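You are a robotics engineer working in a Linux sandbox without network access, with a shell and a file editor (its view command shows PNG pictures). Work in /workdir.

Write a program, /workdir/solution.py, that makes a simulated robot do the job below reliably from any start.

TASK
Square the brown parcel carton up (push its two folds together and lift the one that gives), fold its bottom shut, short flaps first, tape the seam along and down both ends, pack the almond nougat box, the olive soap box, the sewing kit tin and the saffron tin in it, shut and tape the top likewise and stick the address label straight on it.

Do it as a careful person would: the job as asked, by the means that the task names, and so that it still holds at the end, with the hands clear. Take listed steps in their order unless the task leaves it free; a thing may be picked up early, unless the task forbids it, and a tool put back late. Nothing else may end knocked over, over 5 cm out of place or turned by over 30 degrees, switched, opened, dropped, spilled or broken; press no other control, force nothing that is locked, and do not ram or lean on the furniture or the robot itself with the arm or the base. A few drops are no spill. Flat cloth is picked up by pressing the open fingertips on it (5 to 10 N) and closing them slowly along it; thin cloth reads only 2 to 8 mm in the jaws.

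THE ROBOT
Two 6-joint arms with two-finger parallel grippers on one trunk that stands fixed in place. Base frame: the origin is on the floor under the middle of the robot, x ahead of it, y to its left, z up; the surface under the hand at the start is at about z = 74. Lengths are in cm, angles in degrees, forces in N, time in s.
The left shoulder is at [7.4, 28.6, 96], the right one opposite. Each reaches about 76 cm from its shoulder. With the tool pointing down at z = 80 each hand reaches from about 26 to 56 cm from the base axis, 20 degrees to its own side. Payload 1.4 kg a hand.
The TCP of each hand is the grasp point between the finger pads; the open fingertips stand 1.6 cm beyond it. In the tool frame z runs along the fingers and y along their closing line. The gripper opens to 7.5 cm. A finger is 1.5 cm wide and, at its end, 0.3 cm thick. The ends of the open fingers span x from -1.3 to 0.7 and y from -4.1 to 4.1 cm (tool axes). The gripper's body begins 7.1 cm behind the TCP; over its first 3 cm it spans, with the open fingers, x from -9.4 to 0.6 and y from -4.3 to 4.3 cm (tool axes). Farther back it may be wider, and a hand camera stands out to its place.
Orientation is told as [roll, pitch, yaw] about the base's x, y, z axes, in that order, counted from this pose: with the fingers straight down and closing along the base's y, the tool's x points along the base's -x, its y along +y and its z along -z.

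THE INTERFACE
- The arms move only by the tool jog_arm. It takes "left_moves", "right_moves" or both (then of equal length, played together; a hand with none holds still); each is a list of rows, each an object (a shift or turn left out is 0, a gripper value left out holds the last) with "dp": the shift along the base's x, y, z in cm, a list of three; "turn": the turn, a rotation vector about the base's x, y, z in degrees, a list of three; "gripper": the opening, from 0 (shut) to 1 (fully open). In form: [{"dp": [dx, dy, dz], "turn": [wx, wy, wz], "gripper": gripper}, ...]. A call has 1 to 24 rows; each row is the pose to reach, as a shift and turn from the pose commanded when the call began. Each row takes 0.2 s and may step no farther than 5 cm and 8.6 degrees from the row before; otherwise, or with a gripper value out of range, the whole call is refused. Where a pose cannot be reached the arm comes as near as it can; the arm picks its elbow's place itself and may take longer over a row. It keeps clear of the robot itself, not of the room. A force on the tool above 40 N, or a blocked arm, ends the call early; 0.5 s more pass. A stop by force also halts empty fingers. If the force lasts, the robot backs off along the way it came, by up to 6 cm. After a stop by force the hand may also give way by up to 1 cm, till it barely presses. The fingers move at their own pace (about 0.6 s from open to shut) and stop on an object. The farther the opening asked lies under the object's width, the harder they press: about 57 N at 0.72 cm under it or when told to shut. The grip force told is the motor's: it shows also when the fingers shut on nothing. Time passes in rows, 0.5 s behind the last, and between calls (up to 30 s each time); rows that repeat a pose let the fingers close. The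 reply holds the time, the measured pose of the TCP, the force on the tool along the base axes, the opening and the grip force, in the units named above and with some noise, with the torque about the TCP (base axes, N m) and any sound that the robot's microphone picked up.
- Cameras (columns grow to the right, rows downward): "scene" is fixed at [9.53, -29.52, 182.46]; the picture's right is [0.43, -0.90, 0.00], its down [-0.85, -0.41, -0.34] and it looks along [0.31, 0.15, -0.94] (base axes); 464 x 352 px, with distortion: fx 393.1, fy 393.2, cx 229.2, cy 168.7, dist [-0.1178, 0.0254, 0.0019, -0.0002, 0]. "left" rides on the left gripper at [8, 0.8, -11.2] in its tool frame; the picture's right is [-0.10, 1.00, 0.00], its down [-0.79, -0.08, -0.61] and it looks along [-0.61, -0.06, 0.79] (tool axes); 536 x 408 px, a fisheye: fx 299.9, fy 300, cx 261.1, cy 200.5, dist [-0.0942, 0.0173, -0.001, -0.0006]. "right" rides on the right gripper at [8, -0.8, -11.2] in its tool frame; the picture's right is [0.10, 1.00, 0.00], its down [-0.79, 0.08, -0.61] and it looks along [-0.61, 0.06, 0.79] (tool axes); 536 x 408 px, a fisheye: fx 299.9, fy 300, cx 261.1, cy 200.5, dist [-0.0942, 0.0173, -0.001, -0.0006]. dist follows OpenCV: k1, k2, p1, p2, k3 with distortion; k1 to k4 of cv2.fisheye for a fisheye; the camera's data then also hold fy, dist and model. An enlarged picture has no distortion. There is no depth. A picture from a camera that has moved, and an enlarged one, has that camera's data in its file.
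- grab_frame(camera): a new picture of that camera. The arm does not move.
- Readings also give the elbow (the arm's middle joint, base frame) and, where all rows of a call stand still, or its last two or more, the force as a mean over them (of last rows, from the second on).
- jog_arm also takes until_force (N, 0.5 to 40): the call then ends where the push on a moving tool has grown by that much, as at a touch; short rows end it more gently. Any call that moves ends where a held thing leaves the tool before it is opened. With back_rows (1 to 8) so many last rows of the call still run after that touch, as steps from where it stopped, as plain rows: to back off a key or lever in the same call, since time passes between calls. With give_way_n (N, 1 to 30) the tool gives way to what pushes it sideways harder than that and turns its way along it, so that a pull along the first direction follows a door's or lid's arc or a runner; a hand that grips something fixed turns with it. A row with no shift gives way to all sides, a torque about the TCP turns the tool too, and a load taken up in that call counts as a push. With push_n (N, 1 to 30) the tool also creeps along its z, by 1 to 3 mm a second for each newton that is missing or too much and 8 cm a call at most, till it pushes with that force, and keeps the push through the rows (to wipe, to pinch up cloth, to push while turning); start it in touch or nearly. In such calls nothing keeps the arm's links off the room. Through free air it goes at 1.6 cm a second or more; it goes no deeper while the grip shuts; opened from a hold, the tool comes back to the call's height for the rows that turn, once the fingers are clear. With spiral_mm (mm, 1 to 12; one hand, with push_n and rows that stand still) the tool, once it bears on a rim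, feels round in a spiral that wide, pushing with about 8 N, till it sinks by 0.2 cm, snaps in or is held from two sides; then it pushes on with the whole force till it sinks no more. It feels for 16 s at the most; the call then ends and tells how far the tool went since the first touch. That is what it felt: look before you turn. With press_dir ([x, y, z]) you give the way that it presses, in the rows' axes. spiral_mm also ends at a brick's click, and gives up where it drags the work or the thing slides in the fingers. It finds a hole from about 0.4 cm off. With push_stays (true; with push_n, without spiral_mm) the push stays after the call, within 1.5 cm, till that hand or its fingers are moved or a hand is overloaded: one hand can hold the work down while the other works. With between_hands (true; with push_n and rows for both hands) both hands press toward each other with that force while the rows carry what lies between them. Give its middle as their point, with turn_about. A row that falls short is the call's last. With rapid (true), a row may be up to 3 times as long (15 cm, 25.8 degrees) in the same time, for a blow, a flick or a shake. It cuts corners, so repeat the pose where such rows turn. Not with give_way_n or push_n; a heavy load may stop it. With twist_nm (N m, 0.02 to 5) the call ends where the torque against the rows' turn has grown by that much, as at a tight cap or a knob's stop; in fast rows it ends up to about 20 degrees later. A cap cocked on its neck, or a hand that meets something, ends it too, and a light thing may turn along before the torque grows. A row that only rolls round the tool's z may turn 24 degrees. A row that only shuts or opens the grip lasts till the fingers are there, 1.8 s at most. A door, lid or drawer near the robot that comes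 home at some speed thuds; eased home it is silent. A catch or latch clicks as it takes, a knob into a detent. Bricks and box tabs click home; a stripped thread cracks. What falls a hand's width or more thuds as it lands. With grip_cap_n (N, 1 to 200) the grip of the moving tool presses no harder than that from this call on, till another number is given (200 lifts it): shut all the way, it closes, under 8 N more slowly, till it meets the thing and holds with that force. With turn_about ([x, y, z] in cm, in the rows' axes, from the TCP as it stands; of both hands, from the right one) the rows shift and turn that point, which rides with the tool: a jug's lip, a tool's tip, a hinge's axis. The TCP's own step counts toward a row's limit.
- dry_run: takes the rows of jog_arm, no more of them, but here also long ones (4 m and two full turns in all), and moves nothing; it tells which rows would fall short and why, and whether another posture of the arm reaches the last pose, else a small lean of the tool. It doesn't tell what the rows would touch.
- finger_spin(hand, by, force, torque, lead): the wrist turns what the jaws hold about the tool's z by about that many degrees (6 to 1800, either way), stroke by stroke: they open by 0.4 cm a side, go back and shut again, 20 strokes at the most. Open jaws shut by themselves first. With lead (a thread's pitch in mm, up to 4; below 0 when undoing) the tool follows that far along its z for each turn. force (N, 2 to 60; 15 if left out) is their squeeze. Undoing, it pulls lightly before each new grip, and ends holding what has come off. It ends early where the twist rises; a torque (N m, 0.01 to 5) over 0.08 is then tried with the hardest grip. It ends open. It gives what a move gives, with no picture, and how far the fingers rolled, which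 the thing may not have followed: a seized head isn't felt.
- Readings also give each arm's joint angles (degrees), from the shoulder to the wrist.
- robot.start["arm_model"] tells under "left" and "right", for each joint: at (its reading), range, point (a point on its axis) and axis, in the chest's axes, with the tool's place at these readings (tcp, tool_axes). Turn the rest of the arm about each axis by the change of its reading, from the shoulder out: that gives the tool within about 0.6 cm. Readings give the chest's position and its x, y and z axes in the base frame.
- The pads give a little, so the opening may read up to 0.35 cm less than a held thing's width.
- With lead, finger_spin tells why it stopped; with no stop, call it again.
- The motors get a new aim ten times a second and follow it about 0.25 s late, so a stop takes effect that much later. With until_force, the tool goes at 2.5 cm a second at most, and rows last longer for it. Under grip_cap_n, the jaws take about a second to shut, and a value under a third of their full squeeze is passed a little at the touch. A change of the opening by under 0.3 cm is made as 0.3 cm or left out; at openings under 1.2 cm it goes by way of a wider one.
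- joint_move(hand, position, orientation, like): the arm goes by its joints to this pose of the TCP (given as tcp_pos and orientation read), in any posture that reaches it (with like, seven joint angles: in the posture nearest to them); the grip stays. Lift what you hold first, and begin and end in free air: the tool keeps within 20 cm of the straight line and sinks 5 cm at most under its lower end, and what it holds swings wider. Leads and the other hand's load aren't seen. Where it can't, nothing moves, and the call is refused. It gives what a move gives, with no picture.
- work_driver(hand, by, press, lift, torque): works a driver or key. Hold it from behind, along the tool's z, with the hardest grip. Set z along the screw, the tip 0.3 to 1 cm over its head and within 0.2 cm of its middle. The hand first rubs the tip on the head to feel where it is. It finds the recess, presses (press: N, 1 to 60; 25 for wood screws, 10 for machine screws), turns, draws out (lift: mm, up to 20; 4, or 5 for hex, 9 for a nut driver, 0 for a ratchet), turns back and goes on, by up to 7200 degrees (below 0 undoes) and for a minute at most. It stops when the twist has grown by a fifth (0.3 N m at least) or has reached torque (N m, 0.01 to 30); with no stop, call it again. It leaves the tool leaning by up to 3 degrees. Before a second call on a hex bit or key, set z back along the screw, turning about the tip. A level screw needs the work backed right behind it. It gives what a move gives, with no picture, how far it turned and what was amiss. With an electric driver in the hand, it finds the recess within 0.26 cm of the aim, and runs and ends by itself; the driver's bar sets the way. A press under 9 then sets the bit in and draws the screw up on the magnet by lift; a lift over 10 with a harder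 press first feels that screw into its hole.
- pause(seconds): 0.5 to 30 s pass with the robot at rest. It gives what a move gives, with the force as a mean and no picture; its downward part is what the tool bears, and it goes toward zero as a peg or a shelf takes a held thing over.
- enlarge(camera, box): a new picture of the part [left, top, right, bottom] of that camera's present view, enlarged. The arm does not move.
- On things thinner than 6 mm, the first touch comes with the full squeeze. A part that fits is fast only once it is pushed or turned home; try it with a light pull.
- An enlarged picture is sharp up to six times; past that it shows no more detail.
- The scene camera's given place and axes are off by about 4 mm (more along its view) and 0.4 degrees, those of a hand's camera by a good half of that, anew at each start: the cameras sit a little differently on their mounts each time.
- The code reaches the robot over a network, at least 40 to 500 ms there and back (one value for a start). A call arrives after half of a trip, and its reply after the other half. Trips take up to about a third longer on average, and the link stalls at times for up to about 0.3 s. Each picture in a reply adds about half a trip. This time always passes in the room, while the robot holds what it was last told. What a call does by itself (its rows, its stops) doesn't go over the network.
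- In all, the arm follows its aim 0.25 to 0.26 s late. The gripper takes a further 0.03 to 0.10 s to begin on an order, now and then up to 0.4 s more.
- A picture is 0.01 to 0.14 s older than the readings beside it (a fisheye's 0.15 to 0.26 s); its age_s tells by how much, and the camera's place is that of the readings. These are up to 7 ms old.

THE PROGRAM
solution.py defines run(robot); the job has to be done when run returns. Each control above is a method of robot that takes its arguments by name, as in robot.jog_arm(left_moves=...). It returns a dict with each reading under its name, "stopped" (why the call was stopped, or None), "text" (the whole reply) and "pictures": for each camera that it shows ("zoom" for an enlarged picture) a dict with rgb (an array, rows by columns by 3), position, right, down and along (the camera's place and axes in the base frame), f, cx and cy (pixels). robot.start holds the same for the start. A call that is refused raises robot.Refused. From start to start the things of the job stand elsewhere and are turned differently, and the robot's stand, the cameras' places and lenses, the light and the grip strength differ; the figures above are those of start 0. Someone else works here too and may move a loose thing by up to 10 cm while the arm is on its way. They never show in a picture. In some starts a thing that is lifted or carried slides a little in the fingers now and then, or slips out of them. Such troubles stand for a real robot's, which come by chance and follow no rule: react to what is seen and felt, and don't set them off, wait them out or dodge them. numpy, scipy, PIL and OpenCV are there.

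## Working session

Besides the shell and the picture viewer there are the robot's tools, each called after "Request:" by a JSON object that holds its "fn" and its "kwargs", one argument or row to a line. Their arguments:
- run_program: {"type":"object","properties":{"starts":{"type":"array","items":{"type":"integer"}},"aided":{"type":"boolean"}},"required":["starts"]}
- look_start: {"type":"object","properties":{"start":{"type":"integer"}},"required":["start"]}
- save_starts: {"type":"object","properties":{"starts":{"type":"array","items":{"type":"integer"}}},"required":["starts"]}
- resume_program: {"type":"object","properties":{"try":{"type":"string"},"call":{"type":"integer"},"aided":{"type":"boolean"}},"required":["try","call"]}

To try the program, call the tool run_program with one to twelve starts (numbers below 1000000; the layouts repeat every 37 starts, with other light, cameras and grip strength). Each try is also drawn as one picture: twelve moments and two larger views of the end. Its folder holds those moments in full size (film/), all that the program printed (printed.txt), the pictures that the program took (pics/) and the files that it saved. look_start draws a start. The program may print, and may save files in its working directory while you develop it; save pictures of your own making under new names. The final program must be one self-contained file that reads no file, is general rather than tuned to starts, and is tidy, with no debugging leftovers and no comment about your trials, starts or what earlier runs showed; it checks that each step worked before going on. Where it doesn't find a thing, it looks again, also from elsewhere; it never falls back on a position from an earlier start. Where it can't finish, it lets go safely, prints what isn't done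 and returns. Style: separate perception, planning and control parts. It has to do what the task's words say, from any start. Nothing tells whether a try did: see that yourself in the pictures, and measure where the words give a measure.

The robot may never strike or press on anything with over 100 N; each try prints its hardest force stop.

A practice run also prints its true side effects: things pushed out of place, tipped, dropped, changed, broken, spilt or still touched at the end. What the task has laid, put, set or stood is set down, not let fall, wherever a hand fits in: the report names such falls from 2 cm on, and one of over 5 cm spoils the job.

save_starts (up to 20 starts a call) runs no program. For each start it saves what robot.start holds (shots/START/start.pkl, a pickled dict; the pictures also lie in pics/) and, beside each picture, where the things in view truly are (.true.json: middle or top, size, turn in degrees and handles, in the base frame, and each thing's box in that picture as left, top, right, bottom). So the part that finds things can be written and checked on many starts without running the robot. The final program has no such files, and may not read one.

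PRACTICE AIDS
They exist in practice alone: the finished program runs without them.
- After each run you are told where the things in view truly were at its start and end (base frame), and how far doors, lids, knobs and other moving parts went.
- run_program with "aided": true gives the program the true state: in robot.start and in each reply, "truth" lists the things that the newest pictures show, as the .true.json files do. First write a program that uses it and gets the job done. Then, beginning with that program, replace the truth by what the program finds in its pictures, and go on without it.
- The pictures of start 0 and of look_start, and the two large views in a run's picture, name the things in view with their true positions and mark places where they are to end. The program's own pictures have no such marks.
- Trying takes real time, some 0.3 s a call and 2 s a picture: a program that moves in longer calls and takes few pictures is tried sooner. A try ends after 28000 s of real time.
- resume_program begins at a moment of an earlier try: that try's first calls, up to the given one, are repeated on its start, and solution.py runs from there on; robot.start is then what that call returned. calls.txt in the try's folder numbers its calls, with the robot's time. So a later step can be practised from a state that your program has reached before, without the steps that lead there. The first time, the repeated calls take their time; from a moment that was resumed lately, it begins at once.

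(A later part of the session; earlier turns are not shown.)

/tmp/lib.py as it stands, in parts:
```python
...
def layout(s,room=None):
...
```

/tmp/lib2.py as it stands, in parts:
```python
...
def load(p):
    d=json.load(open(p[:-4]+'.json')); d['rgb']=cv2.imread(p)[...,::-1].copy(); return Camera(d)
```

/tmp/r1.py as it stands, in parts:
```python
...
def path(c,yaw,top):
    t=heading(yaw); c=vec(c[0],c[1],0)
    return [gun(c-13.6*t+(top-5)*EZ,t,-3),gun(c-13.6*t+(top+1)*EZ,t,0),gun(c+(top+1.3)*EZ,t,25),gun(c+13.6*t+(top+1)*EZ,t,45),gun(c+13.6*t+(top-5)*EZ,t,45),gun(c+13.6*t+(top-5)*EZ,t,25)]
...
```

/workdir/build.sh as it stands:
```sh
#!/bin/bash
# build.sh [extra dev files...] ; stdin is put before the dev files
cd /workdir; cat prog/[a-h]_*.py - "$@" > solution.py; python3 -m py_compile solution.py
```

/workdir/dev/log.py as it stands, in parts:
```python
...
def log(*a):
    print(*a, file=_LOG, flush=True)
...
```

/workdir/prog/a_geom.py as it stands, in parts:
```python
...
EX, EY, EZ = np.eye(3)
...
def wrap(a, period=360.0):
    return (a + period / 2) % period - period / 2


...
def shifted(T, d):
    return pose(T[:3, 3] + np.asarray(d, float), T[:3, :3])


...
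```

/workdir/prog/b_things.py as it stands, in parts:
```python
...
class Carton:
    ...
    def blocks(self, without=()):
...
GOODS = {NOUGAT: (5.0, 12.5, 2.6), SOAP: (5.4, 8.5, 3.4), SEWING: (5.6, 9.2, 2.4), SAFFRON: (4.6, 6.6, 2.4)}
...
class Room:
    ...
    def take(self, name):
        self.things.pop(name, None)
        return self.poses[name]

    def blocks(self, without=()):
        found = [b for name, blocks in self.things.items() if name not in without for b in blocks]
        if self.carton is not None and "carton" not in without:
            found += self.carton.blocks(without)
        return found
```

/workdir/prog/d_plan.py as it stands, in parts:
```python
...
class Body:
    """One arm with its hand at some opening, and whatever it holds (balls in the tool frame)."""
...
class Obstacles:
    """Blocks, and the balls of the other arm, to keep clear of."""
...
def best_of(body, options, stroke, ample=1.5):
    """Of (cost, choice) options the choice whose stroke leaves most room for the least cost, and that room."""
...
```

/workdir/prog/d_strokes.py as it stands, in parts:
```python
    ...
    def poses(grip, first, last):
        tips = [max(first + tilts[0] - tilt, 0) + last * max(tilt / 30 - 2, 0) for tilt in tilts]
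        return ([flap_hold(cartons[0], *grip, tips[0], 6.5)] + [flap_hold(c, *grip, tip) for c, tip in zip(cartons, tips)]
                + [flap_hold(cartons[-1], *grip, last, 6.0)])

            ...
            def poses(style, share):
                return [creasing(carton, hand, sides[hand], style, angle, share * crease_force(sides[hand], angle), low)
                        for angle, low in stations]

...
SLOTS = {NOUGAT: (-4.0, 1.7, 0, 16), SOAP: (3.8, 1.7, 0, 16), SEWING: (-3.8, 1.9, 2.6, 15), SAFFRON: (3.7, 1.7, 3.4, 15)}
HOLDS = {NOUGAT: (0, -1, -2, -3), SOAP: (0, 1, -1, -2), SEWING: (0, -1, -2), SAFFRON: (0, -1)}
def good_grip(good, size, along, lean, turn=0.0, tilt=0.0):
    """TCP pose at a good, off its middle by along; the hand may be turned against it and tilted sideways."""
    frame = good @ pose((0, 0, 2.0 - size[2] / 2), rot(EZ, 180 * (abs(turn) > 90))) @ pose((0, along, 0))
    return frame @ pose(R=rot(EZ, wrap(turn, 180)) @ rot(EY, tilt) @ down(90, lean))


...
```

```bash
cd /workdir; export OMP_NUM_THREADS=1 OPENBLAS_NUM_THREADS=1; cat > /tmp/t15.py <<'E'
exec(open('/workdir/tools/dv.py').read())
import re
nrun=0
for run in sorted(glob.glob('/workdir/runs/1[0-4]*_start*')):
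    if not os.path.exists(run+'/trace.pkl') or not os.path.exists(run+'/log.txt'): continue
    L=open(run+'/log.txt').read(); ev=re.findall(r'STOP (\d+) (\S+) stopped in row (\d+) \((\w+) hand\): the held thing left',L)
    packs=len(re.findall(r'== [5678] ',L)); nrun+=packs>0
    if not ev: continue
    TR=pickle.load(open(run+'/trace.pkl','rb'))
    for n,ph,row,h in ev:
        k=next(i for i,e in enumerate(TR) if e['n']>=int(n)); e=TR[k]
        j=max(i for i in range(k+1) if TR[i]['phase'].endswith('pick')) if 'pack' in ph or 'gun' in ph else k-1
        print(run.split('/')[-1],n,ph,'row',row,h,'at',e['at'][h][:3,3].round(),'t since grip %.1f'%(e['t']-TR[j]['t']),'dist %.0f'%np.linalg.norm((e['at'][h]-TR[j]['at'][h])[:3,3]),'o',TR[j]['opening'][h],TR[k-1]['opening'][h])
print(nrun,'runs with packing')
for run in sorted(glob.glob('/workdir/runs/148_start*')):
    TR=pickle.load(open(run+'/trace.pkl','rb'))
    print(run[-10:],[e['opening']['right'] for e in TR if e['phase']=='pack/pick' and e['opening']['right']<7])
E
python3 /tmp/t15.py; sed -n '/def packed/,/def held_label/p;/def close_look/,/def /p' prog/f_eyes.py; sed -n 238,312p prog/c_see.py
```

```text
130_start22 113 _run_code/tape_seam row 15 right at [ 46.  16. 104.] t since grip 4.0 dist 9 o 7.5 7.5
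    def close_look(self, hand, name):
        """The pose of a thing near where it was, as this hand's camera shows it; None if it does not."""
        part = "handle" if name == "gun" else name
        return self.note(name, spot_thing(self.look(hand), part, self.room.poses[name], (12, 12), 0.3, 0.15))

    # The carton

    def carton(self, *hands, loose=(), close=False):
    def packed(self, name):
        """Whether the right hand's camera shows this good in the carton."""
        plan = Plan(self.look("right"), self.room.carton.T, (SHORT / 2, LONG / 2), 0.2)
        return np.sum(plan.evidence(**LOOKS[name].colours) > 0.6) * plan.cell ** 2 > 2

    def astray(self, name):
        """Whether the scene camera shows this good on the table."""
        self.arms.park()
        near, reach = level(44, -15, TABLE, 0), (30, 48)
        camera = self.zoom(apply(near, rectangle(*2 * vec(*reach))), 4)
        camera.hide([corner_balls(*block) for thing in ("gun", *GOODS) for block in self.room.things.get(thing, ())])
        found = spot_thing(camera, name, near, reach)
        if found is None or (np.abs(apply(inv(self.room.carton.T), found[:3, 3])[:2]) < (SHORT / 2, LONG / 2)).all():
            return False
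        self.room.put(name, found)
        return True

    # Things in the left hand

    def gun_grip(self, grip, swing):
        """How the gun hangs in the fingers, if it may have slid in this grip and swung by about so many degrees."""
        tool = self.arms.at("left")
        gun, _, contrast = find_gun(self.look("left"), tool, grip, vec(1.5, 0.1, 0.1 + swing / 30, 1, swing, 1))
        seen = inv(gun) @ tool
        return pose((seen[0, 3], *grip[1:3, 3]), rot(EY, rotvec(seen[:3, :3])[1])) if contrast > 0.25 else grip

    def gun_hangs(self, grip):
        """Whether the left hand's camera or the scene camera shows the gun hanging in this grip."""
        contrast = find_gun(self.look("left"), self.arms.at("left"), grip, vec(0.5, 0.1, 0.1, 1, 2, 1))[2]
        return contrast > 0.52 or self.sight_roller(grip, 5) is not None

    def sight_roller(self, grip, swing, height=None):
        """Where the scene camera sees the gun's roller; None if the gun is not well in sight."""
        tool = self.arms.at("left")
        camera = self.zoom(apply(tool @ inv(grip), HELD_GUN.reshape(-1, 3)), 22)
        gun, share, contrast = find_gun(camera, tool, grip, vec(0.3, 0.5, 0.4, 1.5, swing, 2), height)
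        return apply(gun, ROLLER) if share > 0.25 and contrast > 0.25 else None

    def held_label(self, near):


GUN_PARTS = np.array([prism(HANDLE + rectangle(12.8, HANDLE_WIDTH), -1.5, 1.5), prism(disc(ROLL, 5.4), -2.4, 2.4)])
CARD_COLOURS = dict(card=1.0, orange=0.0, yellow=0.7, grey=-0.6)

# A thing's parts, the height of its middle, what the colours are worth to it, its farthest turn and its least contrast
Look = collections.namedtuple("Look", "parts height colours turn contrast")
LOOKS = {"flat": Look(rectangle(WALL + 2 * FLAP, FLAT, 0.6)[None], 0.0, CARD_COLOURS, 48, 0.5),
         "gun": Look(GUN_PARTS, GUN_HEIGHT / 2, dict(red=1.5, orange=1.0, yellow=0.0, card=-0.5), 48, 0.55),
         "handle": Look(GUN_PARTS[:1], GUN_HEIGHT / 2, dict(red=1.0), 48, 0.5),
         "label": Look(rectangle(*LABEL)[None], FEEDER_HEIGHT, dict(grey=1.0, blue=0.0), 48, 0.15),
         "stuck": Look(rectangle(*LABEL)[None], 2 * TOP, dict(grey=1.0, blue=0.5), 180, 0.45),
         **{name: Look(box_faces(*GOODS[name]), GOODS[name][2] / 2, {"grey": 0.1, "card": -0.5, "orange": -0.5, colour: 1.5}, 180, 0.3)
            for name, colour in ((NOUGAT, "yellow"), (SOAP, "green"), (SEWING, "blue"), (SAFFRON, "red"))}}


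def thing_evidence(plan, name):
    """The label is white on a dark feeder, and the goods are printed in bright colours."""
    evidence = plan.evidence(**LOOKS[name].colours)
    if name not in (*GOODS, "label"):
        return evidence
    bare = plan.seen & (plan.colours["table"] > 0.7)
    bright = np.log((plan.light + 1) / (np.percentile(plan.light[bare], 35) if bare.sum() > 30 else 80))
    if name == "label":
        return plan.seen * np.minimum(evidence + 1 - plan.sure, np.clip(4 * bright, -1, 1)).astype(np.float32)
    return (evidence * np.where(evidence > 0, np.clip(2.5 * bright + 1.6, 0, 1), 1)).astype(np.float32)


def seek_thing(camera, name, near, reach, cost=0.0):
    """The likeliest pose of a thing within this reach (along x, along y) of a pose."""
    parts, height, _, turned, _ = LOOKS[name]
    plan = Plan(camera, pose((*near[:2, 3], TABLE + max(height, 0.6))), vec(*reach) + np.abs(parts).max(), 0.6 if name == "flat" else 0.3)
    yaw = yaw_of(near[:3, 0])
    turns = [turn for turn in range(-90, 91, 6) if abs(wrap(yaw + turn)) <= turned]
    x, y, yaw = locate(plan, lambda v: apply(level(*v[:2], TABLE + height, v[2]), parts), vec(*near[:2, 3], yaw), turns,
                       thing_evidence(plan, name), cost)
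    return level(x, y, TABLE + height, yaw)


def fit_thing(camera, name, near, focus=None):
    """The exact pose of a thing that lies near this one, the share of it in sight, and how well that stands out.

    With a focus, a point of the thing, only the part around that point counts."""
    parts, pivot = apply(near, LOOKS[name].parts), near[:3, 3] if focus is None else apply(near, focus)
    top, cell = parts[..., 2].max(), 0.16 if name in ("flat", "gun") else 0.08
    plan = plan_around(camera, parts, top, cell) if focus is None else Plan(camera, pose((*pivot[:2], top)), 6, 0.08)
    evidence = thing_evidence(plan, name)

    def motion(values):
        return shifted(turn_about(pivot, EZ, values[2]), (*values[:2], 0))

    moved = motion(climb(lambda values: plan.score(apply(motion(values), parts), [evidence], 0.25), (0, 0, 0), (0.6, 0.6, 3), 4))
    return moved @ near, *plan.match(apply(moved, parts), evidence)


def lightness(camera, name, T):
    """How light a good's top is against the table around it."""
    width, length, height = GOODS[name]
    plan = Plan(camera, T @ pose((0, 0, height / 2)), (width / 2 + 3, length / 2 + 3), 0.2)
    top = plan.seen & (plan.draw(apply(T, [rectangle(width - 1, length - 1, height / 2)])) > 0)
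    bare = plan.seen & (plan.colours["table"] > 0.7)
    return np.median(plan.light[top]) / (np.median(plan.light[bare]) + 1) if top.any() and bare.any() else 1.0


def spot_thing(camera, name, near, reach, cost=0.0, doubt=0.0):
    """The pose of a thing, if the camera shows it well within this reach of a pose. It is turned no farther than need be.

    Away from that pose it has to stand out better, by doubt."""
    T, share, contrast = fit_thing(camera, name, seek_thing(camera, name, near, reach, cost))
    T = T @ level(0, 0, 0, 180 * (name in GOODS and T[:3, 0] @ near[:3, 0] < 0))
    least = LOOKS[name].contrast + doubt * np.greater(apart(near, T), (2, 10)).any()
    return None if share < 0.45 or contrast < least or (name == SEWING and lightness(camera, name, T) < 0.72) else T


def find_clutter(camera, known):Traceback (most recent call last):
  File "/tmp/t15.py", line 12, in <module>
    j=max(i for i in range(k+1) if TR[i]['phase'].endswith('pick')) if 'pack' in ph or 'gun' in ph else k-1
      ~~~^^^^^^^^^^^^^^^^^^^^^^^^^^^^^^^^^^^^^^^^^^^^^^^^^^^^^^^^^^
ValueError: max() iterable argument is empty
```

```bash
cd /workdir; export OMP_NUM_THREADS=1 OPENBLAS_NUM_THREADS=1; sed -i "s/j=max(i for i in range(k+1) if TR\[i\]\['phase'\].endswith('pick')) if/j=max([i for i in range(k+1) if TR[i]['phase'].endswith('pick')] or [k-1]) if/" /tmp/t15.py; python3 /tmp/t15.py; grep -l "left the tool" runs/*/log.txt runs/*/printed.txt 2>/dev/null | wc -l
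```

```text
130_start22 113 _run_code/tape_seam row 15 right at [ 46.  16. 104.] t since grip 4.0 dist 9 o 7.5 7.5
130_start22 140 return_gun/travel row 11 left at [ 49.  20. 119.] t since grip 8.2 dist 21 o 2.18 2.18
132_start35 216 stand_at/carry row 4 right at [ 35. -15.  94.] t since grip 1.9 dist 2 o 4.34 4.34
132_start35 360 tape_seam/take_gun row 24 left at [ 53.  35. 119.] t since grip 6.1 dist 22 o 2.2 2.2
132_start36 28 stand_at/carry row 9 right at [35. -9. 99.] t since grip 2.6 dist 7 o 3.46 3.46
132_start7 218 stand_at/carry row 6 right at [ 36. -20.  96.] t since grip 2.4 dist 5 o 3.33 3.33
133_start2 30 stand_at/carry row 5 right at [33.  7. 97.] t since grip 2.1 dist 4 o 0.84 0.84
133_start22 28 stand_at/carry row 10 right at [ 33.  -3. 100.] t since grip 2.6 dist 9 o 3.07 3.07
133_start36 28 stand_at/carry row 9 right at [35. -9. 99.] t since grip 2.5 dist 7 o 3.19 3.19
138_start35 249 pack/travel row 5 right at [ 42. -22.  95.] t since grip 5.2 dist 19 o 5.4 5.4
142_start8 232 pack row 6 right at [ 46. -52.  82.] t since grip 3.2 dist 6 o 4.86 4.86
142_start8 240 pack row 6 right at [ 45. -52.  82.] t since grip 3.3 dist 6 o 4.86 4.86
142_start8 292 pack/travel row 6 right at [ 60. -15.  95.] t since grip 4.5 dist 24 o 4.57 4.57
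143_start29 513 tape_seam/return_gun row 18 left at [35. 14. 80.] t since grip 122.1 dist 3 o 2.19 2.19
144_start66 163 tape_seam/take_gun row 10 left at [37. 16. 89.] t since grip 3.5 dist 12 o 2.19 2.19
145_start31 332 tape_seam/return_gun row 15 left at [42. 14. 81.] t since grip 118.1 dist 4 o 2.18 2.2
148_start32 293 pack row 6 right at [ 57. -48.  82.] t since grip 2.1 dist 6 o 4.84 4.84
148_start34 249 pack/travel row 24 right at [ 39.   5. 104.] t since grip 7.8 dist 56 o 5.25 5.25
148_start6 254 pack/travel row 4 right at [ 60. -39.  86.] t since grip 4.9 dist 13 o 5.39 5.39
46 runs with packing
48_start13 []
48_start16 [4.86, 5.4, 5.89, 4.56]
48_start20 []
48_start23 [4.84, 5.38, 5.59, 4.55]
48_start26 [4.88, 5.4, 5.59, 4.59]
48_start27 [4.84, 5.39, 5.57, 4.58]
48_start32 [0.08, 4.84, 5.38, 5.57, 4.84, 4.87]
48_start33 [4.86, 5.39, 5.61, 4.58]
48_start34 [5.25, 5.39, 5.56, 4.55]
48_start41 [4.85, 5.38, 5.58, 4.55]
148_start6 [4.87, 5.39, 5.39, 5.58, 4.56]
48_start68 [4.83, 5.41, 5.58, 4.56]
16
```

```bash
cd /workdir; export OMP_NUM_THREADS=1 OPENBLAS_NUM_THREADS=1; echo "" | ./build.sh dev/log.py; cat > /tmp/t16.py <<'E'
exec(open('/workdir/tools/lib.py').read())
def pf(room,name,tilts,op):
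    size, good, obstacles = GOODS[name], room.poses[name], Obstacles(room.blocks((name, "table","flat")))
    options = [(rank / 8 + abs(more) / 40 + abs(tilt) / 25 + abs(wrap(turn, 180)) / 40, (along, SLOTS[name][3] + more, turn, tilt))
               for rank, along in enumerate(HOLDS[name]) for more in (0, 10, -10, -18, 20, 30)
               for turn in (0, 180, 25, -25, 155, -155) for tilt in tilts]
    f=lambda choice:[shifted(good_grip(good, size, *choice), up * EZ) for up in (6.5, 0)]
    c,m=best_of(Body("right", op), options, lambda choice: [(T, obstacles) for T in f(choice)], 1.0)
    return c,round(float(m),1)
for s in range(int(sys.argv[1]),37,2):
    room=layout(s)
    for name in GOODS:
        a=pf(room,name,(0,-12,12),7.5)
        if a[0][3] or a[0][2] not in (0,180) or a[1]<0.6: print(s,name[:8],a,pf(room,name,(0,),7.5),pf(room,name,(0,),min(7.5,GOODS[name][0]+1.7)),flush=True)
        room.take(name)
E
(python3 /tmp/t16.py 0 > /tmp/a.txt & python3 /tmp/t16.py 1 > /tmp/b.txt; wait); cat /tmp/a.txt /tmp/b.txt | sort -n
```

```text
1 almond n ((0, 16, 0, 0), 0.5) ((0, 16, 0, 0), 0.5) ((0, 16, 0, 0), 0.9)
2 saffron  ((0, 15, 0, 12), 4.0) ((0, 15, 25, 0), 1.3) ((0, 15, 25, 0), 1.3)
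3 saffron  ((-1, 45, 155, 0), 0.8) ((-1, 45, 155, 0), 0.8) ((-1, 45, 155, 0), 0.9)
4 saffron  ((0, 15, 180, 0), 0.1) ((0, 15, 180, 0), 0.1) ((0, 15, 180, 0), 0.6)
5 saffron  ((0, 35, 25, 12), 2.9) ((0, 45, 25, 0), 0.2) ((0, 45, 25, 0), 0.2)
7 almond n ((0, 16, 0, -12), 1.1) ((0, 36, -155, 0), 2.4) ((0, 36, -155, 0), 2.4)
12 sewing k ((-2, 25, 0, 0), 0.1) ((-2, 25, 0, 0), 0.1) ((-2, 25, 0, 0), 0.1)
16 sewing k ((0, 15, 0, 12), 3.3) ((0, 25, 25, 0), 0.8) ((0, 25, 25, 0), 0.8)
17 saffron  ((0, 45, 25, 12), 3.7) ((-1, 45, 25, 0), -0.6) ((-1, 45, 25, 0), -0.6)
19 sewing k ((-2, 15, 0, 0), -1.3) ((-2, 15, 0, 0), -1.3) ((-2, 15, 0, 0), -1.2)
22 almond n ((0, -2, 25, -12), 0.8) ((0, -2, 25, 0), 0.2) ((0, -2, 25, 0), 0.2)
22 sewing k ((-2, 15, 25, 0), 1.6) ((-2, 15, 25, 0), 1.6) ((-2, 15, 25, 0), 1.6)
28 saffron  ((0, 25, 25, 12), -0.2) ((0, 45, 25, 0), -0.5) ((0, 45, 25, 0), -0.0)
32 saffron  ((0, 15, 180, -12), -0.3) ((0, 35, 0, 0), -0.5) ((0, 35, 0, 0), -0.0)
34 almond n ((0, 16, 180, 12), 1.0) ((0, 16, 180, 0), 0.4) ((0, 16, 180, 0), 0.8)
35 saffron  ((0, 15, 0, 12), 2.8) ((-1, 25, 25, 0), 1.0) ((-1, 25, 25, 0), 1.0)
```

```bash
cd /workdir; wc -l prog/*.py; ls runs | tail -5; cat build.sh
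```

```text
   219 prog/a_geom.py
   134 prog/b_things.py
   549 prog/c_see.py
   192 prog/d_plan.py
   539 prog/d_strokes.py
   173 prog/e_control.py
   263 prog/f_eyes.py
   683 prog/g_job.py
    28 prog/h_main.py
  2780 total
148_start33
148_start34
148_start41
148_start6
148_start68
#!/bin/bash
# build.sh [extra dev files...] ; stdin is put before the dev files
cd /workdir; cat prog/[a-h]_*.py - "$@" > solution.py; python3 -m py_compile solution.py
```

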